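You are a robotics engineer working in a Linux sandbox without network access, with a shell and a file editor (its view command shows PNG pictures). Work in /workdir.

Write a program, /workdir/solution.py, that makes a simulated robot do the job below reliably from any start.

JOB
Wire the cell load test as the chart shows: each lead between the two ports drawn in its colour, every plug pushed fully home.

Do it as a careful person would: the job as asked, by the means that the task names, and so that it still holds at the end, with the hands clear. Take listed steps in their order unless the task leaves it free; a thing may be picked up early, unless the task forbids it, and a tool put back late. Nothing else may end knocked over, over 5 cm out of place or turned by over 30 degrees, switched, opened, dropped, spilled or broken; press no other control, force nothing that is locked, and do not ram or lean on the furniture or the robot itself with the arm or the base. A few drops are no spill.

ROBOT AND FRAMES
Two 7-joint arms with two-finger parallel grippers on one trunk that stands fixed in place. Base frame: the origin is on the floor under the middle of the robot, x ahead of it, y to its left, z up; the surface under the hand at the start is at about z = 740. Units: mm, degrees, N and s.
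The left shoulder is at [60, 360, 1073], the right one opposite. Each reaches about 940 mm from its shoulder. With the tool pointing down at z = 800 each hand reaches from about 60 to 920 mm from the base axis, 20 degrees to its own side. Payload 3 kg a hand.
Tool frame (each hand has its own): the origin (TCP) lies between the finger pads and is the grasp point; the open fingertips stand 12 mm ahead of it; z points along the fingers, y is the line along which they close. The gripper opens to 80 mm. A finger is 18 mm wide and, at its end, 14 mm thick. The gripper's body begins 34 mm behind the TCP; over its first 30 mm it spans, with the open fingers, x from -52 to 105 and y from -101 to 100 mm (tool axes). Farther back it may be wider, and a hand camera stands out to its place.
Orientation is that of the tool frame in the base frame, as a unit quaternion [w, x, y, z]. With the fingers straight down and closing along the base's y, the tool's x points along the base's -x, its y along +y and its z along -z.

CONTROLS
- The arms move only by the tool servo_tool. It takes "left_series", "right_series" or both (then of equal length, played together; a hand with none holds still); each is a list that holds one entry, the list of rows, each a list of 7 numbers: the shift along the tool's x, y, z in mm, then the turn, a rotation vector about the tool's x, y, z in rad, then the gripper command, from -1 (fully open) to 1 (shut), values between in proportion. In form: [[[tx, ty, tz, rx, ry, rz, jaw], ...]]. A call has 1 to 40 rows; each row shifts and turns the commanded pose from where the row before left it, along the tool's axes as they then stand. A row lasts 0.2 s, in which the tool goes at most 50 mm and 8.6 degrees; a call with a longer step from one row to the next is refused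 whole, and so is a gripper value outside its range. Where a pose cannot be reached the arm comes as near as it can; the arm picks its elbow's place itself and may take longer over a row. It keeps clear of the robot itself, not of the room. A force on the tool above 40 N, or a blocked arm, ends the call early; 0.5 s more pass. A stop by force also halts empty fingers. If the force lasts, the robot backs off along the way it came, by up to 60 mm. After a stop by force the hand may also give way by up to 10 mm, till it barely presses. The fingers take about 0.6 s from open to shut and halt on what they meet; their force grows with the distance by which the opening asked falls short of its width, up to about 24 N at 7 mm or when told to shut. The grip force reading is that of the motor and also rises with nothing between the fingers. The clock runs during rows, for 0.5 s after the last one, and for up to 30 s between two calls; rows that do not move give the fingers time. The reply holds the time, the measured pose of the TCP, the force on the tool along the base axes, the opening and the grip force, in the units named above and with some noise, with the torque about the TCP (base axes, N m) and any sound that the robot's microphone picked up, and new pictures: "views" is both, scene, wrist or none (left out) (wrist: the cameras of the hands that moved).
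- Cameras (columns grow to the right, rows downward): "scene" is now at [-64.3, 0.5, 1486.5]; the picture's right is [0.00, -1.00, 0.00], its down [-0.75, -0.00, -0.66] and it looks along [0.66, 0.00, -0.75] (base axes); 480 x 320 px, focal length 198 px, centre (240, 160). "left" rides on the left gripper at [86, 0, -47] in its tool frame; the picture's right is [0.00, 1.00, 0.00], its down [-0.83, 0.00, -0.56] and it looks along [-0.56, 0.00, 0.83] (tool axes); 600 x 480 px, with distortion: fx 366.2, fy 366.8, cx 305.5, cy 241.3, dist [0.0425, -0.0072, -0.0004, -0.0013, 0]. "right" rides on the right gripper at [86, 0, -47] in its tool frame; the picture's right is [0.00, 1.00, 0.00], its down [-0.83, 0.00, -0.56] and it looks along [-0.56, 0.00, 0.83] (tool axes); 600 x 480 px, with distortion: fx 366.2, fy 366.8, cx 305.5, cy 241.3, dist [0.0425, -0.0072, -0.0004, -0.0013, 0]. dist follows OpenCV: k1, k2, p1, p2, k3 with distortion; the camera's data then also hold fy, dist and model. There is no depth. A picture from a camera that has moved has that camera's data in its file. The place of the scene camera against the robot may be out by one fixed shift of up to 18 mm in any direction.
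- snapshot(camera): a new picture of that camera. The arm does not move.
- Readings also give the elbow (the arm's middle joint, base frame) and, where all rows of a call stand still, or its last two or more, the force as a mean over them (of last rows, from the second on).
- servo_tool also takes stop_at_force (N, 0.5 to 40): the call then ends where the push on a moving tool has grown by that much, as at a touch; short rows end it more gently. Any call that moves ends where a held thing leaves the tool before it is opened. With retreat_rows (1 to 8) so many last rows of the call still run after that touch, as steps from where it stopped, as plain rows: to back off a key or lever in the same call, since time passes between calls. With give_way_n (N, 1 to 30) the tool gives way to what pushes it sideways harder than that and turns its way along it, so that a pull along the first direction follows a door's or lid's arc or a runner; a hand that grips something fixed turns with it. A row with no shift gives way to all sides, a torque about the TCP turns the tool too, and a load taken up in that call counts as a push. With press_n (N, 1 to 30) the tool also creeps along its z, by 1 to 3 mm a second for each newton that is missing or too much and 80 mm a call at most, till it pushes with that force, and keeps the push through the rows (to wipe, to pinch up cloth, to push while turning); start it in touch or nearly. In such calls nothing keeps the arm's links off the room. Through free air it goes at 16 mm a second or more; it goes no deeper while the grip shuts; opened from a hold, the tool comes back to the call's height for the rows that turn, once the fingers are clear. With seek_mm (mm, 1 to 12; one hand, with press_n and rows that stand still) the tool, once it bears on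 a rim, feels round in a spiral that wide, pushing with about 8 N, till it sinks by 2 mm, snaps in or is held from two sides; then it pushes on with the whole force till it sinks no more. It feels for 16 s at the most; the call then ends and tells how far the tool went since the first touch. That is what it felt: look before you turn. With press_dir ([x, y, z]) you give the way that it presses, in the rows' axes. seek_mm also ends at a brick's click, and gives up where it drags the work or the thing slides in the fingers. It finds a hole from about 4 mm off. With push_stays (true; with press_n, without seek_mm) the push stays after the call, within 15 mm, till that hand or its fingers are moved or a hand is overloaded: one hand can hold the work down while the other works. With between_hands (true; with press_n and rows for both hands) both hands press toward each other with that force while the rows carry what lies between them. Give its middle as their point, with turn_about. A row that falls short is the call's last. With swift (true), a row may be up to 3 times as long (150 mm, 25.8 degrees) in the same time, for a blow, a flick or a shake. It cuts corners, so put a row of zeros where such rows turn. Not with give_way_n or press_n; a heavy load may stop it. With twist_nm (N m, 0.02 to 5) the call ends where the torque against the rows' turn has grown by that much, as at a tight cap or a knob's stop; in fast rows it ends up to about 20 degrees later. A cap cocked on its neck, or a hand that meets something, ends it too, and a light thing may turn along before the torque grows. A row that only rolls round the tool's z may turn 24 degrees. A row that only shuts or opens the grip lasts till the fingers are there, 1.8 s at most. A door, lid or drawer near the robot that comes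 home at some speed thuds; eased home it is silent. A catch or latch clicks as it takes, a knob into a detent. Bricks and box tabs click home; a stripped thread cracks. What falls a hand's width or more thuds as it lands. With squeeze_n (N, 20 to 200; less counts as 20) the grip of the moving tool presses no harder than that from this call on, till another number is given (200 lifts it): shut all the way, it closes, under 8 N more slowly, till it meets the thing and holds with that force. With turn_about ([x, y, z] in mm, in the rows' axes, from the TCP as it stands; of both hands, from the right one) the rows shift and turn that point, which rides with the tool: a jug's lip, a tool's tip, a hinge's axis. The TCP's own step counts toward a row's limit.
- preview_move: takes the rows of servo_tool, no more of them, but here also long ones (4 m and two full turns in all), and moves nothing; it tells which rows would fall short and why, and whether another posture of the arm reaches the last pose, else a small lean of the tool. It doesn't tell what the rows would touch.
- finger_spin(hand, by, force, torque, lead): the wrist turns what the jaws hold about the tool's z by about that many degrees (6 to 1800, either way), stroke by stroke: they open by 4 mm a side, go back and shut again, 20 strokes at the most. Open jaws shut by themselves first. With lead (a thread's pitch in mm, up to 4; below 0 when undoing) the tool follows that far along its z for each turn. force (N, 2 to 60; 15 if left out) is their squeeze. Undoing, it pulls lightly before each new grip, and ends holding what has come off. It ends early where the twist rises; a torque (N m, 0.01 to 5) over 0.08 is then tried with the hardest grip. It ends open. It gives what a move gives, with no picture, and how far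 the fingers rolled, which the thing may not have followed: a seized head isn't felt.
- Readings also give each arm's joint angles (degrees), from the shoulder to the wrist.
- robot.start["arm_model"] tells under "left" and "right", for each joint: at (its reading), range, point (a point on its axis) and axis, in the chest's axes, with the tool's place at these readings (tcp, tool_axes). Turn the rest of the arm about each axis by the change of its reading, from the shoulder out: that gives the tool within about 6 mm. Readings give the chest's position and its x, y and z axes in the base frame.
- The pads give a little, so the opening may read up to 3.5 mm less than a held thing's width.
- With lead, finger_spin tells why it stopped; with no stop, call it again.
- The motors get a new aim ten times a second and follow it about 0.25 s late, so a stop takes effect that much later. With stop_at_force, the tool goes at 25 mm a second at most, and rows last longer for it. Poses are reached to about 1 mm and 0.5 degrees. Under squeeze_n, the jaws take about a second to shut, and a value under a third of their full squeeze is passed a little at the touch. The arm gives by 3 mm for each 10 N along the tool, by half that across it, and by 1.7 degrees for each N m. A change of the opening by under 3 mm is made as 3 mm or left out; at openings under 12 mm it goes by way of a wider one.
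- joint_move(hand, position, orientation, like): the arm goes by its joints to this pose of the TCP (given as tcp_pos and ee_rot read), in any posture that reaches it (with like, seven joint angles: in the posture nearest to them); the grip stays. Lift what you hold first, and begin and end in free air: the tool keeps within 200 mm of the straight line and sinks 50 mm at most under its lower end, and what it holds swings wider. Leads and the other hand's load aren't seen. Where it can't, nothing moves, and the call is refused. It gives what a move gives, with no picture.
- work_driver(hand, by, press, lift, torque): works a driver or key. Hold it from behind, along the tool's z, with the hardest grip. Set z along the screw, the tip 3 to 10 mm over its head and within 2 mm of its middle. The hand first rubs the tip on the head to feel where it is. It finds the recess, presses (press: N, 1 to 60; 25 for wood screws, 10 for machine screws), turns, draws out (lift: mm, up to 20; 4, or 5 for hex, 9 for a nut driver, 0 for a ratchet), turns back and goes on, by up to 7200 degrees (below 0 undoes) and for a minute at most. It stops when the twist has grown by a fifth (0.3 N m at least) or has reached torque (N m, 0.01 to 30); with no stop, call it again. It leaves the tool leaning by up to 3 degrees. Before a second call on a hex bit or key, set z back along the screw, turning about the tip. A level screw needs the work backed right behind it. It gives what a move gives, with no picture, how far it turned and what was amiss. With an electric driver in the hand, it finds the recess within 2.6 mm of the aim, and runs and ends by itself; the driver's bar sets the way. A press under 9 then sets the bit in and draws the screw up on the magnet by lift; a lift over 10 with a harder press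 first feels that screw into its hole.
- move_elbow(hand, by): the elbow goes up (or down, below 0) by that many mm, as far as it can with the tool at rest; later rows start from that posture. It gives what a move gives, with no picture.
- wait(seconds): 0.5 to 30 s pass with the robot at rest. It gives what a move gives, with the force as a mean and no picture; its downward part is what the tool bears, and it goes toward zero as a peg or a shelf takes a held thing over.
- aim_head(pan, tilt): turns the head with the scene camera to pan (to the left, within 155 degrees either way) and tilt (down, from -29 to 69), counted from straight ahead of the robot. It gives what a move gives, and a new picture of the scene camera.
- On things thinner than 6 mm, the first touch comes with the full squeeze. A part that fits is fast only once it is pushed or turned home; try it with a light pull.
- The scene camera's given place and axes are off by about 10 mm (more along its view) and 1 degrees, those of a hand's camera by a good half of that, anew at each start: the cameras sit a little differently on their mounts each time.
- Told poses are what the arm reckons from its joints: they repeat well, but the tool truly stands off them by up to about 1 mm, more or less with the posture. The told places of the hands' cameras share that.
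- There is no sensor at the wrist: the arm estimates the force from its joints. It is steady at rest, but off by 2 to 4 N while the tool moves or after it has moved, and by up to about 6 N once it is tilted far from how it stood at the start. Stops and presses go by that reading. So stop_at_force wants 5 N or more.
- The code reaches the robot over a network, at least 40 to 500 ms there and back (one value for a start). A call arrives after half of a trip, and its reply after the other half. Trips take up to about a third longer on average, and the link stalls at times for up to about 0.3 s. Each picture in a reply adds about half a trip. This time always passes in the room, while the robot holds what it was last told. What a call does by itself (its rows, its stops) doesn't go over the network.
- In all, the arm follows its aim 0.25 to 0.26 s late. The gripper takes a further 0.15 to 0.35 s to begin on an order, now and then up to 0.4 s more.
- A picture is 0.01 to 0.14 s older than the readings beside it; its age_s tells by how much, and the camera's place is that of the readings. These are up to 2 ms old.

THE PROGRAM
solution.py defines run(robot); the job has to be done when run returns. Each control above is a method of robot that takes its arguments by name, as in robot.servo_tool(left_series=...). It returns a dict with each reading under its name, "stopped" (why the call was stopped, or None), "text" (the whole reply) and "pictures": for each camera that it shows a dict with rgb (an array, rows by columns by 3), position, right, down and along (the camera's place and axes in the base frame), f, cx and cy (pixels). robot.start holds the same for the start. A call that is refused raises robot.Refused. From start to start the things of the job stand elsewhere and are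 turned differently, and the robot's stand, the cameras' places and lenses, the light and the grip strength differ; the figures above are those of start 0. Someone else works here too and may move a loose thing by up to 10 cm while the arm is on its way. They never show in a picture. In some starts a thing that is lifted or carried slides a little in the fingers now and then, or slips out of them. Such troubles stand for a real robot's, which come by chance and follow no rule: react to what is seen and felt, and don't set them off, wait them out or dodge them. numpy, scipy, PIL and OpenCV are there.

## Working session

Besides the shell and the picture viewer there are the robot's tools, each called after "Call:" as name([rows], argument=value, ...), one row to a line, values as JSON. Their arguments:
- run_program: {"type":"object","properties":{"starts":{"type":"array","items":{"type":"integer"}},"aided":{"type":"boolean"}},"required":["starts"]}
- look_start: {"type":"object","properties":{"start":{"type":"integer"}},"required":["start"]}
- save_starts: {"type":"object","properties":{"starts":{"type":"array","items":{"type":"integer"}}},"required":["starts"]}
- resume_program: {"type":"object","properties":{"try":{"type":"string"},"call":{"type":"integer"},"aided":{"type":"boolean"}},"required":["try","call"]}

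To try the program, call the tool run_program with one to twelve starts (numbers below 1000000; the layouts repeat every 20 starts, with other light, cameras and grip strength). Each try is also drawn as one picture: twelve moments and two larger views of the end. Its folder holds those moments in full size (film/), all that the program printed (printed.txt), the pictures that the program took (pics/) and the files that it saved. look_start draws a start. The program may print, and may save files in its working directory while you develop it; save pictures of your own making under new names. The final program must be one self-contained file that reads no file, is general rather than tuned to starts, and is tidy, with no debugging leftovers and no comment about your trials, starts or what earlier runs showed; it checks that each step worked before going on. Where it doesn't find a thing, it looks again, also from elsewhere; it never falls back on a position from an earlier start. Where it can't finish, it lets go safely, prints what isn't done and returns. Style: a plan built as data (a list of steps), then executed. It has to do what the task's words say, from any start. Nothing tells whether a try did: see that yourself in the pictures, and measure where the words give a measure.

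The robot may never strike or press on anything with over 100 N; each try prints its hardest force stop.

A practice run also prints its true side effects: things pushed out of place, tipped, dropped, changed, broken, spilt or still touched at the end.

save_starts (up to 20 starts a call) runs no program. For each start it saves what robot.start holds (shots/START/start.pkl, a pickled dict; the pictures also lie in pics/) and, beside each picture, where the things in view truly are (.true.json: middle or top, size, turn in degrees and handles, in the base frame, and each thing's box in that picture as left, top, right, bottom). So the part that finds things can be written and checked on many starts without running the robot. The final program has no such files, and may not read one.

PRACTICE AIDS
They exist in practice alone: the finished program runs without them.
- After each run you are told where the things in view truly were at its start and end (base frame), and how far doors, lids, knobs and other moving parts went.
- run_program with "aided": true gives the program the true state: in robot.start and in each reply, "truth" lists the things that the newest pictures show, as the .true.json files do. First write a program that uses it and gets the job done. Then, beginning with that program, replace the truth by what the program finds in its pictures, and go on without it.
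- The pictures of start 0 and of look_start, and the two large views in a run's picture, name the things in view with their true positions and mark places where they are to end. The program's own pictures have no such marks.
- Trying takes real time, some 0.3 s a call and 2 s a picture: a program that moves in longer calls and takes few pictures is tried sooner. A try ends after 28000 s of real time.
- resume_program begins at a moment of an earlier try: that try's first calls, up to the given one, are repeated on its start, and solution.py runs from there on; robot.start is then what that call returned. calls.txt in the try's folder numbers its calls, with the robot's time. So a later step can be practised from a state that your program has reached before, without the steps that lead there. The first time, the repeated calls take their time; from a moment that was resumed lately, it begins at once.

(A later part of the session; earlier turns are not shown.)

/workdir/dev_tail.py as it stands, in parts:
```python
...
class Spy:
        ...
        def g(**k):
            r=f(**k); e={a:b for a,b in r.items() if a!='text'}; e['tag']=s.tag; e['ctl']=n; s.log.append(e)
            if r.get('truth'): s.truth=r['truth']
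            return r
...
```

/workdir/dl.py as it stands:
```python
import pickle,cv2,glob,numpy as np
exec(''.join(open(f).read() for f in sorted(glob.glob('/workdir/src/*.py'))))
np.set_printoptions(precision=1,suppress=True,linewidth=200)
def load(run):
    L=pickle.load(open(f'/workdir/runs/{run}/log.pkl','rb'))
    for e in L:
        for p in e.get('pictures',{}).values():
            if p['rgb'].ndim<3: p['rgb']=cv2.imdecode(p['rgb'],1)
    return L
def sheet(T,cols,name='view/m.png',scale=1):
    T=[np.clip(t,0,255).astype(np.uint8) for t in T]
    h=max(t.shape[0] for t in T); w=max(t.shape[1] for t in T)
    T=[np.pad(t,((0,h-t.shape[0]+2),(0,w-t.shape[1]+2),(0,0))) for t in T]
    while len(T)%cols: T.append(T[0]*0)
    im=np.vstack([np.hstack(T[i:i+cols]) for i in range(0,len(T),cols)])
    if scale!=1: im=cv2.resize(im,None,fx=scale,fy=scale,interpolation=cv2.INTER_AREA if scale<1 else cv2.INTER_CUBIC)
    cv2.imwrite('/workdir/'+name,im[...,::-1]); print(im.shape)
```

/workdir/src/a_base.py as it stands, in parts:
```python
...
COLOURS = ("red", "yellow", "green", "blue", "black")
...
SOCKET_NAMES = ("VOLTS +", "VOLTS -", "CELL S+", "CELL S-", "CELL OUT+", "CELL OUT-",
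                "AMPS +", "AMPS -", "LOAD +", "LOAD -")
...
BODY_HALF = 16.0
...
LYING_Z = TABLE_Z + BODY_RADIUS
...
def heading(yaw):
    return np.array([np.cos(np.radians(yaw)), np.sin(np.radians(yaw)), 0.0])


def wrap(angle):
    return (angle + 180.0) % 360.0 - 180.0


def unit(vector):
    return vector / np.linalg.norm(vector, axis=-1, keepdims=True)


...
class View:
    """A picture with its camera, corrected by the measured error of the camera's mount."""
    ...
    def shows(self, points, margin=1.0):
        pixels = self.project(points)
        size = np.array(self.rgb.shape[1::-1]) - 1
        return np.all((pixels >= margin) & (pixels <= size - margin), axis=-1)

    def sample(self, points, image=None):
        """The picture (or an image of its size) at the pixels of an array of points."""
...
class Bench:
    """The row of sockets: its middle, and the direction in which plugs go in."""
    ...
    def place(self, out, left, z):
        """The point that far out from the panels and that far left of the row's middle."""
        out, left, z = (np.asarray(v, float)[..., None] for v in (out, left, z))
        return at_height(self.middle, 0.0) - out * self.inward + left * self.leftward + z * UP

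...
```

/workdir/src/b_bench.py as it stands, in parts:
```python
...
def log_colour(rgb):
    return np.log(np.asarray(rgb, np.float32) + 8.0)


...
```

Call:
run_program(starts=[10,11,12,15,17,18], aided=true)

```text
start 10: the program ran to its end; ended at 72 s after 65 calls; force stops 0; side effects: none; picture: runs/007_start10/film.png
truly, at the start (base frame, mm): yellow test lead middle [468.0, -61.0, 743.0]; yellow test plug middle [588.0, -36.0, 746.0], turned -91.0 degrees; yellow test plug middle [588.0, -88.0, 746.0], turned -91.0 degrees; blue test lead middle [497.0, -232.0, 743.0]; blue test plug middle [618.0, -255.0, 746.0], turned -114.0 degrees; blue test plug middle [597.0, -303.0, 746.0], turned -110.0 degrees; red test lead middle [448.0, 96.0, 743.0]; red test plug middle [569.0, 70.0, 746.0], turned -114.0 degrees; green test lead middle [444.0, 253.0, 743.0]; green test plug middle [562.0, 216.0, 746.0], turned -120.0 degrees; black test lead middle [454.0, -208.0, 744.0]; black test plug middle [556.0, -139.0, 746.0], turned -69.0 degrees; black test plug middle [576.0, -187.0, 746.0], turned -67.0 degrees; dipole lid middle [592.0, -405.0, 746.0], turned -82.0 degrees; orange director element middle [487.0, -406.0, 753.0], turned -87.0 degrees; green director element middle [487.0, -467.0, 753.0], turned -94.0 degrees
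truly, at the end (base frame, mm): yellow test lead middle [468.0, -61.0, 743.0]; yellow test plug middle [588.0, -36.0, 746.0], turned -91.0 degrees; yellow test plug middle [588.0, -88.0, 746.0], turned -91.0 degrees; blue test lead middle [497.0, -232.0, 743.0]; blue test plug middle [618.0, -255.0, 746.0], turned -114.0 degrees; blue test plug middle [597.0, -303.0, 746.0], turned -110.0 degrees; red test lead middle [448.0, 96.0, 743.0]; red test plug middle [569.0, 70.0, 746.0], turned -114.0 degrees; red test plug middle [547.0, 23.0, 746.0], turned -114.0 degrees; green test lead middle [444.0, 253.0, 743.0]; black test lead middle [454.0, -208.0, 744.0]; black test plug middle [556.0, -139.0, 746.0], turned -69.0 degrees; black test plug middle [576.0, -187.0, 746.0], turned -67.0 degrees; dipole lid middle [592.0, -405.0, 746.0], turned -82.0 degrees; orange director element middle [487.0, -406.0, 753.0], turned -87.0 degrees; green director element middle [487.0, -467.0, 753.0], turned -94.0 degrees
left [2.48, 1.92, -0.73, -0.15, 0.03, -0.41] Bench(middle=array([675.3, -38.1, 763.9]), yaw=-0.00862619665740079) 0.15
right [0.16, 2.18, -2.21, 0.1, 0.03, -0.02] Bench(middle=array([674.5, -38.3, 765.2]), yaw=-0.03723849104416672) 0.08

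start 11: the program ran to its end; ended at 99 s after 64 calls; force stops 0; side effects: none; picture: runs/007_start11/film.png
truly, at the start (base frame, mm): yellow test lead middle [532.0, -145.0, 743.0]; yellow test plug middle [651.0, -122.0, 746.0], turned -97.0 degrees; yellow test plug middle [654.0, -173.0, 746.0], turned -89.0 degrees; blue test lead middle [562.0, -401.0, 743.0]; blue test plug middle [684.0, -390.0, 746.0], turned -97.0 degrees; blue test plug middle [678.0, -441.0, 746.0], turned -97.0 degrees; red test lead middle [524.0, -39.0, 744.0]; red test plug middle [646.0, -32.0, 746.0], turned -98.0 degrees; red test plug middle [639.0, -83.0, 746.0], turned -99.0 degrees; green test lead middle [593.0, -37.0, 743.0]; green test plug middle [716.0, -30.0, 746.0], turned -100.0 degrees; green test plug middle [707.0, -82.0, 746.0], turned -100.0 degrees; black test lead middle [502.0, -167.0, 743.0]; black test plug middle [615.0, -219.0, 746.0], turned -130.0 degrees; black test plug middle [581.0, -259.0, 746.0], turned -121.0 degrees; orange director element middle [587.0, -506.0, 753.0], turned -87.0 degrees
truly, at the end (base frame, mm): yellow test lead middle [532.0, -145.0, 743.0]; yellow test plug middle [651.0, -122.0, 746.0], turned -97.0 degrees; yellow test plug middle [654.0, -173.0, 746.0], turned -89.0 degrees; blue test lead middle [562.0, -401.0, 743.0]; blue test plug middle [684.0, -390.0, 746.0], turned -97.0 degrees; blue test plug middle [678.0, -441.0, 746.0], turned -97.0 degrees; red test lead middle [524.0, -39.0, 744.0]; red test plug middle [646.0, -32.0, 746.0], turned -98.0 degrees; red test plug middle [639.0, -83.0, 746.0], turned -99.0 degrees; green test lead middle [593.0, -37.0, 743.0]; green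 test plug middle [716.0, -30.0, 746.0], turned -100.0 degrees; green test plug middle [707.0, -82.0, 746.0], turned -100.0 degrees; black test lead middle [502.0, -167.0, 743.0]; black test plug middle [615.0, -219.0, 746.0], turned -130.0 degrees; black test plug middle [581.0, -259.0, 746.0], turned -121.0 degrees; dipole lid middle [692.0, -505.0, 746.0], turned -82.0 degrees
miss left 60 26.893902659618984
miss left 100 3.8256978259243084
left [-1.96, -4.57, -13.66, -0.25, -0.01, -0.33] Bench(middle=array([ 775. , -138.1,  765.1]), yaw=0.1004096287940895) 0.12
right [7.33, -0.38, -5.32, 0.37, 0.4, 0.7] Bench(middle=array([ 775.4, -139. ,  765.7]), yaw=-0.028860754415027973) 0.13

start 12: the program ran to its end; ended at 88 s after 65 calls; force stops 0; side effects: none; picture: runs/007_start12/film.png
truly, at the start (base frame, mm): yellow test lead middle [482.0, -126.0, 743.0]; yellow test plug middle [605.0, -112.0, 746.0], turned -96.0 degrees; yellow test plug middle [600.0, -164.0, 746.0], turned -96.0 degrees; blue test lead middle [469.0, -304.0, 743.0]; blue test plug middle [586.0, -341.0, 746.0], turned -120.0 degrees; blue test plug middle [560.0, -386.0, 746.0], turned -120.0 degrees; red test lead middle [547.0, -45.0, 743.0]; red test plug middle [669.0, -28.0, 746.0], turned -94.0 degrees; red test plug middle [665.0, -80.0, 746.0], turned -94.0 degrees; green test lead middle [444.0, -4.0, 743.0]; green test plug middle [567.0, 8.0, 746.0], turned -97.0 degrees; green test plug middle [561.0, -44.0, 746.0], turned -97.0 degrees; black test lead middle [495.0, -221.0, 743.0]; black test plug middle [618.0, -213.0, 746.0], turned -99.0 degrees; black test plug middle [611.0, -265.0, 746.0], turned -99.0 degrees; orange director element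 middle [537.0, -506.0, 753.0], turned -87.0 degrees
truly, at the end (base frame, mm): yellow test lead middle [482.0, -126.0, 743.0]; yellow test plug middle [605.0, -112.0, 746.0], turned -96.0 degrees; blue test lead middle [469.0, -304.0, 743.0]; blue test plug middle [586.0, -341.0, 746.0], turned -120.0 degrees; blue test plug middle [560.0, -386.0, 746.0], turned -120.0 degrees; red test lead middle [547.0, -45.0, 743.0]; red test plug middle [669.0, -28.0, 746.0], turned -94.0 degrees; green test lead middle [444.0, -4.0, 743.0]; green test plug middle [567.0, 8.0, 746.0], turned -97.0 degrees; green test plug middle [561.0, -44.0, 746.0], turned -97.0 degrees; black test lead middle [495.0, -221.0, 743.0]; orange director element middle [537.0, -506.0, 753.0], turned -87.0 degrees; dipole lid middle [642.0, -505.0, 746.0], turned -82.0 degrees; green director element middle [537.0, -567.0, 753.0], turned -94.0 degrees; black dipole element middle [537.0, -628.0, 757.0], turned -88.0 degrees; purple director element middle [537.0, -689.0, 753.0], turned -92.0 degrees
left [5.25, 0.82, -0.96, -0.14, -0.63, 0.11] Bench(middle=array([ 726.4, -136.6,  765.6]), yaw=0.16951039721644384) 0.13
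right [6.16, 1.29, 0.72, 0.17, -0.39, 0.63] Bench(middle=array([ 725.6, -136.9,  766.3]), yaw=0.11822308412553727) 0.14

start 15: the program ran to its end; ended at 77 s after 65 calls; force stops 0; side effects: none; picture: runs/007_start15/film.png
truly, at the start (base frame, mm): yellow test lead middle [538.0, 1.0, 743.0]; yellow test plug middle [659.0, 25.0, 746.0], turned -91.0 degrees; yellow test plug middle [658.0, -27.0, 746.0], turned -91.0 degrees; blue test lead middle [511.0, -243.0, 743.0]; blue test plug middle [628.0, -206.0, 746.0], turned -85.0 degrees; blue test plug middle [633.0, -258.0, 746.0], turned -85.0 degrees; red test lead middle [454.0, 38.0, 744.0]; red test plug middle [584.0, 53.0, 746.0], turned -95.0 degrees; red test plug middle [561.0, 0.0, 746.0], turned -89.0 degrees; green test lead middle [502.0, 264.0, 743.0]; green test plug middle [625.0, 278.0, 746.0], turned -96.0 degrees; green test plug middle [620.0, 227.0, 746.0], turned -96.0 degrees; black test lead middle [533.0, -115.0, 743.0]; black test plug middle [655.0, -93.0, 746.0], turned -92.0 degrees; black test plug middle [653.0, -145.0, 746.0], turned -92.0 degrees; orange director element middle [537.0, -356.0, 753.0], turned -87.0 degrees
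truly, at the end (base frame, mm): yellow test lead middle [538.0, 1.0, 743.0]; yellow test plug middle [659.0, 25.0, 746.0], turned -91.0 degrees; yellow test plug middle [658.0, -27.0, 746.0], turned -91.0 degrees; blue test lead middle [511.0, -243.0, 743.0]; blue test plug middle [628.0, -206.0, 746.0], turned -85.0 degrees; blue test plug middle [633.0, -258.0, 746.0], turned -85.0 degrees; red test lead middle [454.0, 38.0, 744.0]; red test plug middle [584.0, 53.0, 746.0], turned -95.0 degrees; red test plug middle [561.0, 0.0, 746.0], turned -89.0 degrees; green test lead middle [502.0, 264.0, 743.0]; black test lead middle [533.0, -115.0, 743.0]; black test plug middle [655.0, -93.0, 746.0], turned -92.0 degrees; black test plug middle [653.0, -145.0, 746.0], turned -92.0 degrees; dipole lid middle [642.0, -355.0, 746.0], turned -82.0 degrees; orange director element middle [537.0, -356.0, 753.0], turned -87.0 degrees; green director element middle [537.0, -417.0, 753.0], turned -94.0 degrees
left [-3.57, 4.86, 2.17, -0.27, 0.45, 0.42] Bench(middle=array([724.9,  10.8, 765. ]), yaw=-0.09686954068662007) 0.15
right [-5.57, -3.83, 7.79, 0.16, 1.26, 0.2] Bench(middle=array([723.9,  11.4, 765.3]), yaw=0.05680615097582435) 0.17

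start 17: the program ran to its end; ended at 71 s after 65 calls; force stops 0; side effects: none; picture: runs/007_start17/film.png
truly, at the start (base frame, mm): yellow test lead middle [566.0, -125.0, 743.0]; yellow test plug middle [673.0, -64.0, 746.0], turned -73.0 degrees; yellow test plug middle [688.0, -114.0, 746.0], turned -73.0 degrees; blue test lead middle [601.0, -400.0, 743.0]; blue test plug middle [691.0, -320.0, 746.0], turned -55.0 degrees; blue test plug middle [720.0, -363.0, 746.0], turned -55.0 degrees; red test lead middle [584.0, -6.0, 743.0]; red test plug middle [698.0, 38.0, 746.0], turned -81.0 degrees; red test plug middle [707.0, -13.0, 746.0], turned -81.0 degrees; green test lead middle [472.0, 8.0, 743.0]; green test plug middle [585.0, 55.0, 746.0], turned -79.0 degrees; green test plug middle [596.0, 4.0, 746.0], turned -79.0 degrees; black test lead middle [570.0, -237.0, 743.0]; black test plug middle [691.0, -214.0, 746.0], turned -91.0 degrees; black test plug middle [689.0, -266.0, 746.0], turned -91.0 degrees; orange director element middle [587.0, -457.0, 753.0], turned -87.0 degrees
truly, at the end (base frame, mm): yellow test lead middle [566.0, -125.0, 743.0]; yellow test plug middle [673.0, -64.0, 746.0], turned -73.0 degrees; yellow test plug middle [688.0, -114.0, 746.0], turned -73.0 degrees; blue test lead middle [601.0, -400.0, 743.0]; blue test plug middle [691.0, -320.0, 746.0], turned -55.0 degrees; blue test plug middle [720.0, -363.0, 746.0], turned -55.0 degrees; red test lead middle [584.0, -6.0, 743.0]; red test plug middle [698.0, 38.0, 746.0], turned -81.0 degrees; red test plug middle [707.0, -13.0, 746.0], turned -81.0 degrees; green test lead middle [472.0, 8.0, 743.0]; green test plug middle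 [585.0, 55.0, 746.0], turned -79.0 degrees; green test plug middle [596.0, 4.0, 746.0], turned -79.0 degrees; black test lead middle [570.0, -237.0, 743.0]; black test plug middle [691.0, -214.0, 746.0], turned -91.0 degrees; black test plug middle [689.0, -266.0, 746.0], turned -91.0 degrees; dipole lid middle [692.0, -455.0, 746.0], turned -82.0 degrees
left [1.42, -1.7, -7.28, -0.7, 0.27, 0.01] Bench(middle=array([775.2, -87.3, 765. ]), yaw=0.036998649075863956) 0.16
right [-0.29, 0.04, 13.87, -0.01, 0.73, -0.42] Bench(middle=array([775.1, -87. , 766.3]), yaw=0.10659099372945567) 0.16

start 18: the program ran to its end; ended at 67 s after 65 calls; force stops 0; side effects: none; picture: runs/007_start18/film.png
truly, at the start (base frame, mm): yellow test lead middle [426.0, -63.0, 744.0]; yellow test plug middle [544.0, -74.0, 746.0], turned -108.0 degrees; yellow test plug middle [538.0, -120.0, 746.0], turned -107.0 degrees; blue test lead middle [431.0, -337.0, 743.0]; blue test plug middle [541.0, -283.0, 746.0], turned -76.0 degrees; blue test plug middle [554.0, -333.0, 746.0], turned -76.0 degrees; red test lead middle [473.0, -6.0, 744.0]; red test plug middle [589.0, 36.0, 746.0], turned -81.0 degrees; red test plug middle [596.0, -16.0, 746.0], turned -85.0 degrees; green test lead middle [418.0, 152.0, 743.0]; green test plug middle [539.0, 132.0, 746.0], turned -112.0 degrees; green test plug middle [520.0, 84.0, 746.0], turned -112.0 degrees; black test lead middle [430.0, -228.0, 743.0]; black test plug middle [535.0, -164.0, 746.0], turned -71.0 degrees; black test plug middle [552.0, -213.0, 746.0], turned -71.0 degrees; orange director element middle [487.0, -456.0, 753.0], turned -87.0 degrees
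truly, at the end (base frame, mm): yellow test lead middle [426.0, -63.0, 744.0]; blue test lead middle [431.0, -337.0, 743.0]; blue test plug middle [541.0, -283.0, 746.0], turned -76.0 degrees; blue test plug middle [554.0, -333.0, 746.0], turned -76.0 degrees; red test lead middle [473.0, -6.0, 744.0]; red test plug middle [589.0, 36.0, 746.0], turned -81.0 degrees; red test plug middle [596.0, -16.0, 746.0], turned -85.0 degrees; green test lead middle [418.0, 152.0, 743.0]; green test plug middle [539.0, 132.0, 746.0], turned -112.0 degrees; green test plug middle [520.0, 84.0, 746.0], turned -112.0 degrees; black test lead middle [430.0, -228.0, 743.0]; black test plug middle [552.0, -213.0, 746.0], turned -71.0 degrees; dipole lid middle [592.0, -455.0, 746.0], turned -82.0 degrees; orange director element middle [487.0, -456.0, 753.0], turned -87.0 degrees; green director element middle [487.0, -517.0, 753.0], turned -94.0 degrees; black dipole element middle [487.0, -578.0, 757.0], turned -88.0 degrees
left [1.09, -3.01, -1.08, -0.11, 0.09, 0.04] Bench(middle=array([676.1, -87.6, 764.5]), yaw=0.16340714046206056) 0.29
right [2.05, -4.68, 4.73, -0.28, 0.05, -0.15] Bench(middle=array([674.1, -87.9, 763.8]), yaw=0.13900247494540885) 0.3
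```

```bash
cd /workdir; cat > t6.py <<'EOF'
from dl import *
T=[];CH=[]
rows=[]
for s in [10,11,12,15,17,18]:
    L=load(f'007_start{s}'); M=L[-1]['mount']
    for e in L:
        if e['tag']=='chart' and e.get('pictures'): CH.append(e['pictures']['left']['rgb'][::-1,::-1][60:400])
        if isinstance(e['tag'],tuple) and e.get('pictures'):
            h=list(e['pictures'])[0]; v=View(e['pictures'][h],M[h]); t=e['tag'][1]
            yaw=t['yaw']+90; g=np.array(t['centre'])-8.5*heading(yaw)
            A,B=np.meshgrid(np.arange(45,-55,-.5),np.arange(30,-30,-.5),indexing='ij')
            P=g+A[...,None]*heading(yaw)+B[...,None]*heading(yaw+90)
            im=v.sample(P)
            body=im[(abs(A)<12)&(abs(B)<4)]; mat=np.median(im[(abs(B)>18)].reshape(-1,3),0)
            rows.append((s,h,t['name'][:3],np.median(body,0),mat))
            im=im.copy(); im[[24,58,122,144],:20]=255; im[:8,60]=255
            T.append(im)
sheet(T[::2],10,scale=1.3); sheet(CH,3,'view/c.png',scale=.75)
for c in ['red','yel','gre','blu','bla']:
    R=np.array([np.log(r[3]+8)-np.log(r[4]+8) for r in rows if r[2]==c])
    F=np.c_[R[:,0]-R[:,1],R[:,2]-R[:,1],R[:,1]]
    print(c,F.mean(0).round(2).tolist(),F.min(0).round(2).tolist(),F.max(0).round(2).tolist())
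print([ (r[0],r[1][0],r[4].round().tolist()) for r in rows[::5]])
EOF
python3 t6.py
```

```text
(788, 1586, 3)
(513, 1354, 3)
red [1.3200000524520874, 0.15000000596046448, -0.6800000071525574] [1.1799999475479126, 0.09000000357627869, -1.0] [1.440000057220459, 0.36000001430511475, -0.4699999988079071]
yel [0.5099999904632568, -1.1200000047683716, 0.3199999928474426] [0.49000000953674316, -1.4299999475479126, 0.2199999988079071] [0.5299999713897705, -0.9300000071525574, 0.4000000059604645]
gre [-0.4699999988079071, -0.36000001430511475, 0.03999999910593033] [-0.6499999761581421, -0.4399999976158142, -0.17000000178813934] [-0.3400000035762787, -0.28999999165534973, 0.18000000715255737]
blu [-0.14000000059604645, 0.7900000214576721, -0.25999999046325684] [-0.2800000011920929, 0.75, -0.4300000071525574] [-0.05999999865889549, 0.8500000238418579, -0.11999999731779099]
bla [0.3499999940395355, 0.18000000715255737, -0.8100000023841858] [0.30000001192092896, 0.15000000596046448, -1.0] [0.3799999952316284, 0.1899999976158142, -0.6899999976158142]
[(10, 'l', [68.0, 123.0, 109.0]), (10, 'r', [63.0, 110.0, 95.0]), (11, 'r', [56.0, 100.0, 87.0]), (11, 'r', [63.0, 113.0, 99.0]), (12, 'l', [79.0, 132.0, 117.0]), (12, 'r', [82.0, 137.0, 117.0]), (15, 'l', [81.0, 142.0, 120.0]), (15, 'r', [56.0, 106.0, 92.0]), (17, 'l', [75.0, 118.0, 101.0]), (17, 'r', [62.0, 104.0, 91.0]), (18, 'l', [76.0, 135.0, 114.0]), (18, 'r', [61.0, 101.0, 85.0])]
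```

View /workdir/view/m.png

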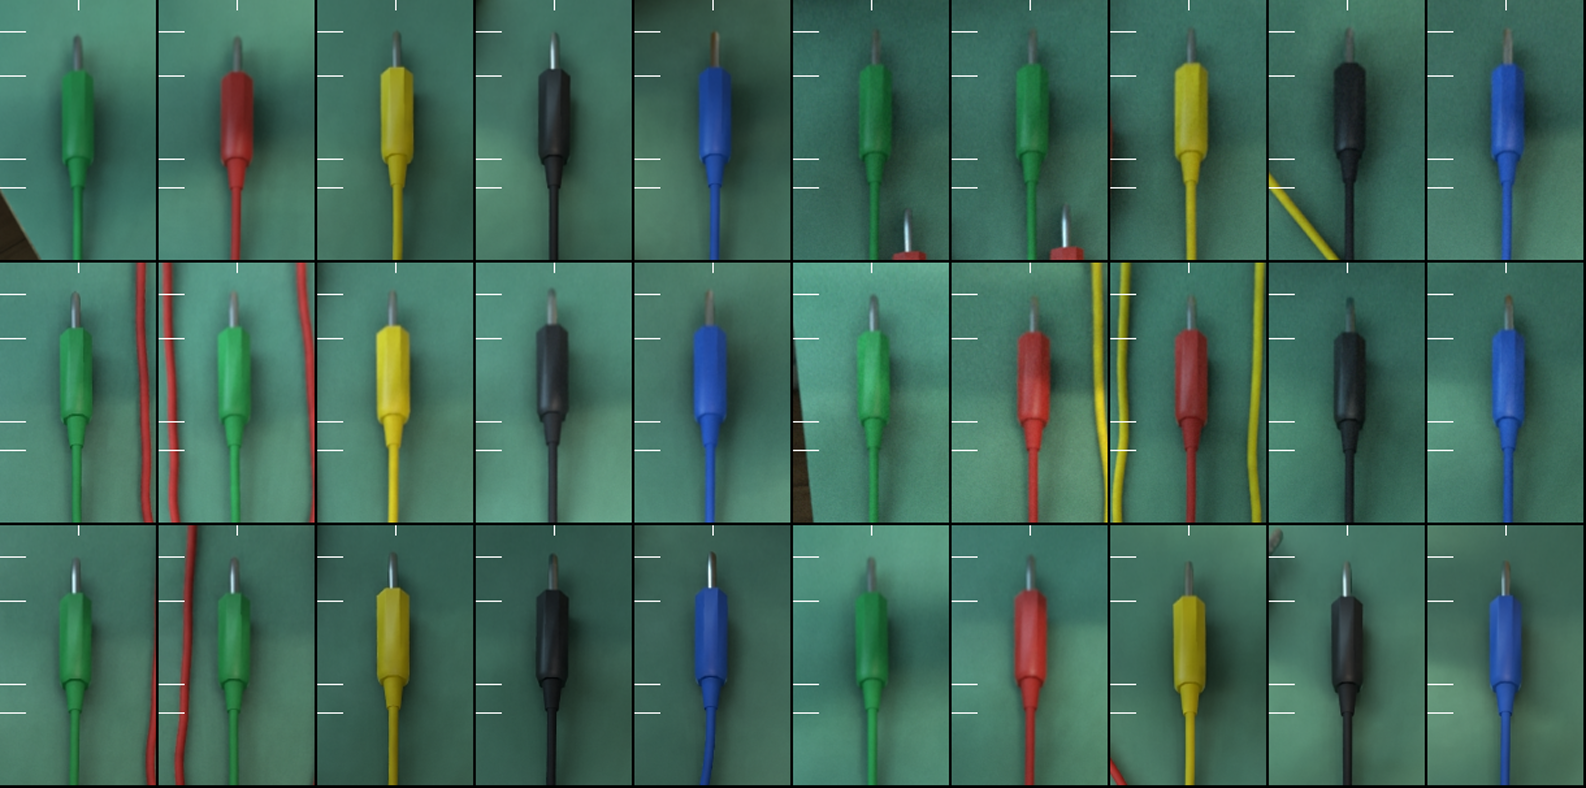

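View /workdir/view/c.png

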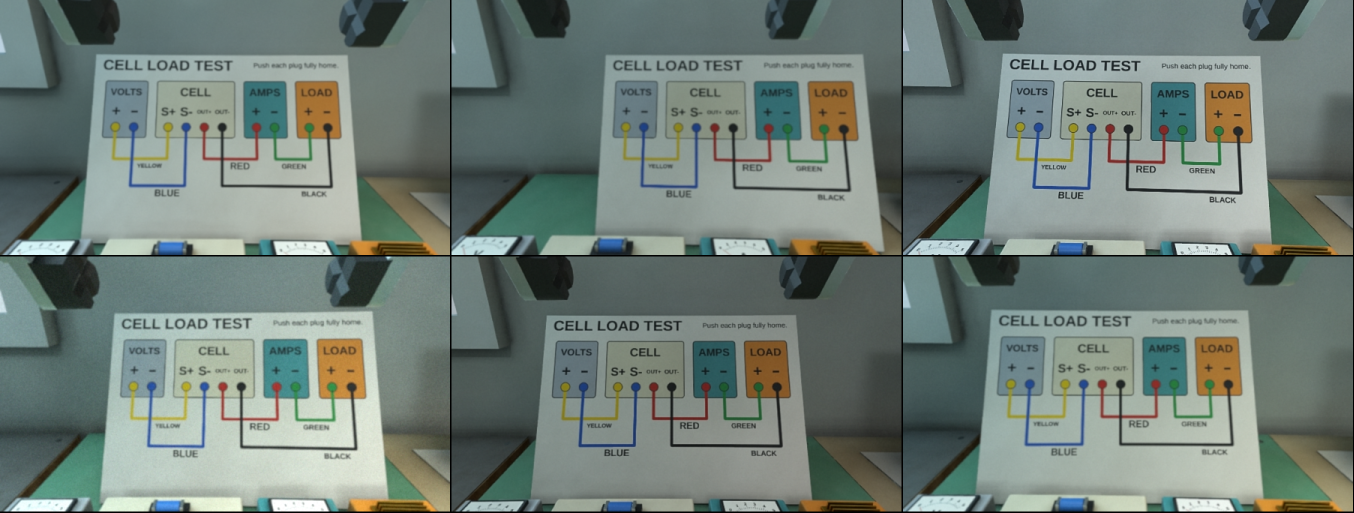

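```bash
cd /workdir; cat > src/c_see.py <<'EOF'


# ---------------------------------------------------------------- reading the chart

# How much of the paper's red, green and blue each ink takes away.
INKS = unit(np.array([[0.15, 1.0, 1.0], [0.02, 0.12, 1.0], [1.0, 0.25, 0.75], [1.0, 0.6, 0.02], [1.0, 1.0, 1.0]]))


def read_chart(view):
    """The colour drawn at each port from left to right, or None.

    A line across the paper just under the drawn instruments cuts one stroke for each port.
    """
    upright = view.rgb[::-1, ::-1] if view.axes[2, 1] > 0 else view.rgb
    colour = cv2.GaussianBlur(log_colour(upright), (1, 5), 1.2)
    paper = cv2.morphologyEx(colour, cv2.MORPH_CLOSE, np.ones((1, 15), np.uint8))
    light = paper.min(2)
    white = (light > np.percentile(light, 95) - 0.45) & (paper.max(2) - light < 0.25)
    ink = (paper - colour) * white[..., None]
    columns = np.arange(ink.shape[1])
    votes = {}
    for slope in np.arange(-0.1, 0.101, 0.02):
        for row in range(32, ink.shape[0] - 32):
            line = ink[np.rint(row + slope * (columns - columns.mean())).astype(int), columns]
            ends = np.flatnonzero(np.diff(np.r_[0, line.max(1) > 0.45, 0])).reshape(-1, 2)
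            if len(ends) == len(SOCKET_NAMES):
                names = tuple(COLOURS[np.argmax(INKS @ line[a:b].sum(0))] for a, b in ends)
                if all(names.count(name) == 2 for name in COLOURS):
                    votes[names] = votes.get(names, 0) + 1
    if votes and max(votes.values()) >= max(8, 0.8 * sum(votes.values())):
        return max(votes, key=votes.get)
    return None


# ---------------------------------------------------------------- seeing the leads

# Colours against the mat's, as logarithms of red/green, blue/green and green, with their spreads.
# The five leads come first, then the mat, then the other things around.
TINTS = np.array([[1.28, 0.14, -0.66], [0.51, -1.05, 0.30], [-0.45, -0.35, 0.00], [-0.13, 0.76, -0.26],
                  [0.35, 0.18, -0.95], [0.00, 0.00, -0.10], [0.42, 0.18, 0.15], [0.66, -0.10, 0.20],
                  [0.85, -0.15, -1.20], [1.00, -0.75, 0.00]], np.float32)
SPREADS = np.array([[0.26, 0.16, 0.35], [0.14, 0.30, 0.35], [0.17, 0.11, 0.40], [0.15, 0.20, 0.35],
                    [0.12, 0.10, 0.30], [0.10, 0.08, 0.35], [0.12, 0.10, 0.35], [0.10, 0.10, 0.40],
                    [0.16, 0.14, 0.45], [0.15, 0.25, 0.40]], np.float32)
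MAT = len(COLOURS)


def shares(view):
    """For each pixel, how likely it shows each of the five leads, and (last) the mat."""
    colour = log_colour(cv2.GaussianBlur(view.rgb.astype(np.float32), (0, 0), 0.7))
    tint = np.stack([colour[..., 0] - colour[..., 1], colour[..., 2] - colour[..., 1], colour[..., 1]], -1)
    coarse = tint[::4, ::4].reshape(-1, 3)
    greenish = (np.abs(coarse[:, 0] + 0.5) < 0.25) & (np.abs(coarse[:, 1] + 0.15) < 0.13)
    tint -= np.median(coarse[greenish] if greenish.sum() > 50 else coarse, axis=0)
    misfit = np.stack([(((tint - mean) / spread) ** 2).sum(-1) for mean, spread in zip(TINTS, SPREADS)], -1)
    likely = np.exp(-0.35 * (misfit - misfit.min(-1, keepdims=True)))
    likely /= likely.sum(-1, keepdims=True)
    return np.ascontiguousarray(likely[..., :MAT + 1])


@dataclass
class Plug:
    """A plug: the middle of its body and where its pin points."""
    colour: str
    centre: np.ndarray
    yaw: float
    score: float = 0.0

    def point(self, along, aside=0.0):
        along, aside = (np.asarray(v, float)[..., None] for v in (along, aside))
        return self.centre + along * heading(self.yaw) + aside * heading(self.yaw + 90.0)


def plug_pattern():
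    """Spots round a plug's middle (along, aside) and what the lead's colour there counts for."""
    parts = [(np.arange(-13, 13.1, 2), (-4, -2, 0, 2, 4), 1.0),
             (np.arange(-25, -17, 2), (-1.5, 0, 1.5), 0.15),
             (np.arange(-35, -26, 2), (-1, 0, 1), 0.1),
             (np.arange(-13, 13.1, 2), (-10.5, -8.5, 8.5, 10.5), -0.8),
             (np.arange(21, 27.1, 2), (-5, -3.5, 3.5, 5), -0.3),
             (np.arange(-28, -21, 2), (-7, -5.5, 5.5, 7), -0.2),
             (np.arange(37, 46, 2), (-3, 0, 3), -0.15)]
    spots = [(a, s, weight / (len(along) * len(aside))) for along, aside, weight in parts
             for a in along for s in aside]
    return np.array(spots).T


PLUG_PATTERN = plug_pattern()


class Scene:
    """A view, sorted into the leads' colours."""

    def __init__(self, view):
        self.view = view
        self.shares = shares(view)

    def share(self, points, index):
        image = np.ascontiguousarray(self.shares[..., index])
        return self.view.sample(points, image) * self.view.shows(points)

    def leads(self, points):
        return np.stack([self.share(points, index) for index in range(len(COLOURS))], -1)

    def plug_image(self, colour):
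        """The lead's share, and the same with half credit where another lead may cover it."""
        own = self.shares[..., COLOURS.index(colour)]
        return np.dstack([own, own + 0.5 * (self.shares[..., :MAT].sum(-1) - own)])

    def match(self, plug, shifts, turns, image):
        """The best fitting pose among the plug's, shifted and turned by these amounts."""
        along, aside, weight = PLUG_PATTERN
        centres = plug.point(*(g.ravel() for g in np.meshgrid(shifts, shifts)))
        best = None
        for turn in turns:
            spots = Plug(plug.colour, centres[:, None], plug.yaw + turn).point(along, aside)
            seen = self.view.sample(spots, image)
            scores = np.where(weight > 0, seen[..., 1], seen[..., 0]) @ weight / 1.25
            scores *= self.view.shows(spots).mean(1) > 0.85
            index = int(scores.argmax())
            if best is None or scores[index] > best.score:
                best = Plug(plug.colour, centres[index], wrap(plug.yaw + turn), float(scores[index]))
        return best

    def refine(self, plug):
        """Centres the pose on the edges of the body, as far as they are free."""
        own = COLOURS.index(plug.colour)
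        along, across = np.arange(-13.0, 13.1, 1.0), np.arange(-10.0, 10.01, 0.25)
        for _ in range(3):
            cuts = self.leads(plug.point(along[:, None], across[None, :]))
            width = cuts[..., own].sum(1) * 0.25
            middle = cuts[..., own] @ across * 0.25 / np.maximum(width, 1e-3)
            good = np.abs(width - np.clip(np.median(width), 11.0, 14.0)) < 1.2
            if good.sum() < 8 or np.ptp(along[good]) < 14:
                break
            slope, offset = np.polyfit(along[good], middle[good], 1)
            steps = np.arange(-24.0, 24.01, 0.25)
            flanks = self.share(plug.point(steps[:, None], offset + slope * steps[:, None] + [-4.6, 4.6]), own).mean(1)
            shift = flanks @ steps / flanks.sum() if abs(flanks.sum() * 0.25 - 2 * BODY_HALF - 2) < 4.5 else 0.0
            plug = Plug(plug.colour, plug.point(shift, offset), wrap(plug.yaw + np.degrees(np.arctan(slope))), plug.score)
        return plug

    def find_plugs(self, colour, grid, allowed):
        """The plugs of a colour that lie within the allowed part of a grid of 1 mm on the table."""
        own = self.share(grid, COLOURS.index(colour)) * allowed
        body = cv2.getStructuringElement(cv2.MORPH_ELLIPSE, (9, 9)).astype(np.float32)
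        thick = cv2.filter2D(own, -1, body / body.sum())
        thick = np.where(thick > 0.62, cv2.GaussianBlur(own, (0, 0), 7.0), 0.0)
        thick[cv2.blur(own, (41, 41)) > 0.6] = 0.0
        image = self.plug_image(colour)
        plugs = []
        for _ in range(14):
            peak = np.unravel_index(thick.argmax(), thick.shape)
            if thick[peak] < 0.2:
                break
            cv2.circle(thick, peak[::-1], 12, 0.0, -1)
            plug = self.match(Plug(colour, grid[peak], 0.0), np.arange(-9, 9.1, 3), np.arange(0, 360, 12), image)
            plug = self.match(plug, np.arange(-3, 3.1, 1), np.arange(-9, 9.1, 3), image)
            if plug.score > 0.5:
                plugs.append(self.refine(plug))
        return distinct(plugs)


def distinct(plugs):
    """The plugs, best first, without repeated sightings of one and the same."""
    kept = []
    for plug in sorted(plugs, key=lambda p: -p.score):
        axis = plug.point(np.array([-10.0, 0.0, 10.0]))
        if all(other.colour != plug.colour
               or np.linalg.norm(other.point(np.arange(-24.0, 17.0, 4.0))[:, None] - axis, axis=-1).min() > 8.0
               for other in kept):
            kept.append(plug)
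    return kept
EOF
cat > t7.py <<'EOF'
from dl import *
import time
PAL=np.array([[255,0,0],[255,255,0],[0,255,0],[0,80,255],[0,0,0],[150,170,160]],np.float32)
def paint(sh): return sh@PAL+(1-sh.sum(-1))[...,None]*255
T=[];E=[]
for s in [10,11,12,15,17,18]:
    L=load(f'007_start{s}'); M=L[-1]['mount']; bench=Bench(*L[-1]['bench']['left'])
    for e in L:
        if not e.get('pictures'): continue
        h=list(e['pictures'])[0]; v=View(e['pictures'][h],M[h])
        if e['tag']=='chart': t=time.time(); print(read_chart(v),round(time.time()-t,2))
        if e['tag']=='survey':
            t=time.time(); sc=Scene(v)
            O,A=np.meshgrid(np.arange(0,400.),np.arange(420,-420,-1.),indexing='ij'); grid=bench.place(O,A,LYING_Z)
            ps=[p for c in COLOURS for p in sc.find_plugs(c,grid,O>4)]
            o=[]
            for p in ps:
                tr=[(np.array(x['centre'])-8.5*heading(x['yaw']+90),x['yaw']+90) for x in e['truth'] if x['name']==p.colour+' test plug']
                tr.sort(key=lambda x:np.linalg.norm(x[0]-p.centre))
                if tr and np.linalg.norm(tr[0][0]-p.centre)<10: E.append([*(p.centre-tr[0][0])[:2],wrap(p.yaw-tr[0][1]),p.score,0]); o.append(f'{p.colour[:3]} {p.score:.2f}')
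                else: o.append(f'FALSE {p.colour} {p.centre[:2]} {p.score:.2f}')
            print(s,h,*o,round(time.time()-t,1))
            if s in (10,11,18): T.append(paint(sc.shares)[::-1,::-1])
        if isinstance(e['tag'],tuple):
            x=e['tag'][1]; tr=np.array(x['centre'])-8.5*heading(x['yaw']+90); sc=Scene(v); c=x['name'].split()[0]
            p=sc.refine(sc.match(Plug(c,tr+[2,-2,0],x['yaw']+95),np.arange(-6,6.1,1),np.arange(-15,15.1,3),sc.plug_image(c)))
            E.append([*(p.centre-tr)[:2],wrap(p.yaw-x['yaw']-90),p.score,1])
E=np.array(E)
for k in (0,1): F=E[E[:,4]==k]; print(F.mean(0).round(2).tolist(),F.std(0).round(2).tolist(),F.min(0).round(2).tolist(),F.max(0).round(2).tolist())
sheet(T[0::2]+T[1::2],3,scale=.85)
EOF
python3 t7.py
```

```text
('yellow', 'blue', 'yellow', 'blue', 'red', 'black', 'red', 'green', 'green', 'black') 0.24
10 left red 0.96 red 0.95 yel 0.94 yel 0.89 FALSE yellow [410.8 -82.6] 0.70 gre 0.99 gre 0.97 FALSE green [474.6 264.5] 0.74 FALSE green [384.6 257.6] 0.70 bla 0.90 FALSE black [646.4 261.9] 0.67 FALSE black [673.5 -99.5] 0.56 FALSE black [667.7 -65.9] 0.51 1.7
10 right red 0.95 red 0.83 yel 0.99 yel 0.96 FALSE yellow [402.8 -43.6] 0.66 FALSE yellow [437.3 -90. ] 0.63 FALSE yellow [456.3 -37. ] 0.57 blu 0.99 blu 0.99 FALSE blue [ 557.1 -229.9] 0.64 FALSE blue [ 537.2 -281.4] 0.58 bla 0.94 bla 0.94 FALSE black [ 674.8 -392.5] 0.57 FALSE black [673.3  10.9] 0.56 FALSE black [ 666.4 -362.2] 0.54 FALSE black [666.3 -22.1] 0.53 1.8
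('yellow', 'blue', 'yellow', 'blue', 'red', 'black', 'red', 'green', 'green', 'black') 0.24
11 left red 0.96 red 0.95 yel 0.95 yel 0.90 FALSE yellow [ 493.9 -118.6] 0.71 FALSE yellow [ 580.  -173.4] 0.66 FALSE yellow [ 592.8 -113.8] 0.62 gre 0.99 gre 0.99 FALSE green [624.8 -70.4] 0.58 FALSE green [650.7 -22.3] 0.58 bla 0.90 bla 0.78 FALSE black [750.4 161.9] 0.69 1.7
11 right red 0.94 red 0.92 yel 0.99 yel 0.95 FALSE yellow [ 471.9 -125.4] 0.69 FALSE yellow [ 577.9 -117.5] 0.59 FALSE yellow [ 523.9 -117.6] 0.57 gre 0.93 gre 0.92 FALSE green [533.8 -57.8] 0.61 FALSE green [584.2 -68.1] 0.58 blu 0.97 blu 0.96 FALSE blue [ 614.1 -434.9] 0.60 FALSE blue [ 624.3 -383. ] 0.58 bla 0.85 bla 0.80 FALSE black [ 773.6 -497. ] 0.54 2.0
('yellow', 'blue', 'yellow', 'blue', 'red', 'black', 'red', 'green', 'green', 'black') 0.24
12 left red 0.97 red 0.96 yel 0.98 yel 0.94 FALSE yellow [ 536.4 -155.2] 0.63 FALSE yellow [ 546.2 -103.8] 0.58 FALSE yellow [ 501.1 -151.6] 0.58 gre 1.00 gre 1.00 FALSE green [445.4 -31.1] 0.56 FALSE green [483.4 -34.5] 0.53 bla 0.90 bla 0.84 FALSE black [701.5 163.3] 0.73 1.7
12 right red 0.93 red 0.92 yel 0.97 yel 0.94 FALSE yellow [451.1 -96.2] 0.60 FALSE yellow [ 538.3 -105.2] 0.59 FALSE yellow [ 533.4 -158.2] 0.59 gre 0.91 blu 0.99 blu 0.99 FALSE blue [ 416.7 -305.7] 0.62 FALSE blue [ 510.8 -356.9] 0.60 FALSE blue [ 535.1 -310.6] 0.59 bla 0.90 bla 0.90 1.7
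('yellow', 'blue', 'yellow', 'blue', 'red', 'black', 'red', 'green', 'green', 'black') 0.23
15 left red 0.95 red 0.94 yel 0.94 yel 0.89 FALSE yellow [486.8 -23.8] 0.69 FALSE yellow [585.8 -25.9] 0.61 gre 0.99 gre 0.98 FALSE green [444.3 288.9] 0.59 FALSE green [569.7 281.9] 0.56 FALSE green [563.6 230.1] 0.55 bla 0.89 FALSE black [704.4 309.9] 0.74 FALSE black [719.9 -32.3] 0.57 FALSE black [711.7  -2. ] 0.55 1.7
15 right red 0.96 red 0.95 yel 0.99 yel 0.96 FALSE yellow [474.9  21.2] 0.66 FALSE yellow [477.6 -23.9] 0.64 FALSE yellow [551.9  25.1] 0.56 blu 0.98 blu 0.96 FALSE blue [ 571.4 -262.9] 0.58 FALSE blue [ 569.5 -210.9] 0.57 bla 0.93 bla 0.92 1.5
('yellow', 'blue', 'yellow', 'blue', 'red', 'black', 'red', 'green', 'green', 'black') 0.25
17 left red 0.97 red 0.96 yel 0.96 yel 0.90 FALSE yellow [ 522.2 -162.2] 0.69 FALSE yellow [ 628.6 -131.3] 0.61 gre 1.00 gre 1.00 FALSE green [504.1 -13. ] 0.54 FALSE green [464.8 -21.1] 0.53 bla 0.79 FALSE black [752.  212.7] 0.69 1.7
17 right red 0.94 yel 0.99 yel 0.99 FALSE yellow [ 518.  -165.7] 0.63 FALSE yellow [ 522.7 -112.7] 0.62 FALSE yellow [613.4 -81.9] 0.61 gre 0.93 FALSE green [515.  -11.8] 0.57 FALSE green [471.7 -20.9] 0.56 blu 0.94 blu 0.87 FALSE blue [ 613.4 -362.8] 0.60 FALSE blue [ 668.2 -395.5] 0.59 bla 0.92 bla 0.92 1.9
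('yellow', 'blue', 'yellow', 'blue', 'red', 'black', 'red', 'green', 'green', 'black') 0.24
18 left red 0.94 red 0.94 yel 0.98 yel 0.95 FALSE yellow [483.9 -52.5] 0.65 FALSE yellow [473.1 -99.7] 0.62 gre 0.99 gre 0.99 FALSE green [373.1 191.8] 0.60 FALSE green [470.3 103. ] 0.55 FALSE green [469.5 158.6] 0.53 bla 0.88 FALSE black [647.2 211.3] 0.77 1.6
18 right red 0.94 yel 0.99 yel 0.97 FALSE yellow [456.1 -46.4] 0.67 FALSE yellow [367.9 -27.5] 0.66 FALSE yellow [ 470.2 -102.6] 0.59 blu 0.99 blu 0.98 FALSE blue [ 496.8 -346.1] 0.57 FALSE blue [ 379.9 -373.5] 0.55 FALSE blue [ 484.6 -295.7] 0.55 bla 0.93 bla 0.92 1.7
[-0.55, -0.16, -0.31, 0.94, 0.0] [1.54, 1.13, 1.07, 0.05, 0.0] [-4.08, -4.01, -5.15, 0.78, 0.0] [3.82, 1.63, 1.4, 1.0, 0.0]
[0.48, -0.19, 0.25, 0.98, 1.0] [1.32, 1.03, 0.48, 0.03, 0.0] [-2.17, -2.34, -0.42, 0.89, 1.0] [5.84, 1.94, 1.53, 1.0, 1.0]
(819, 1535, 3)
```

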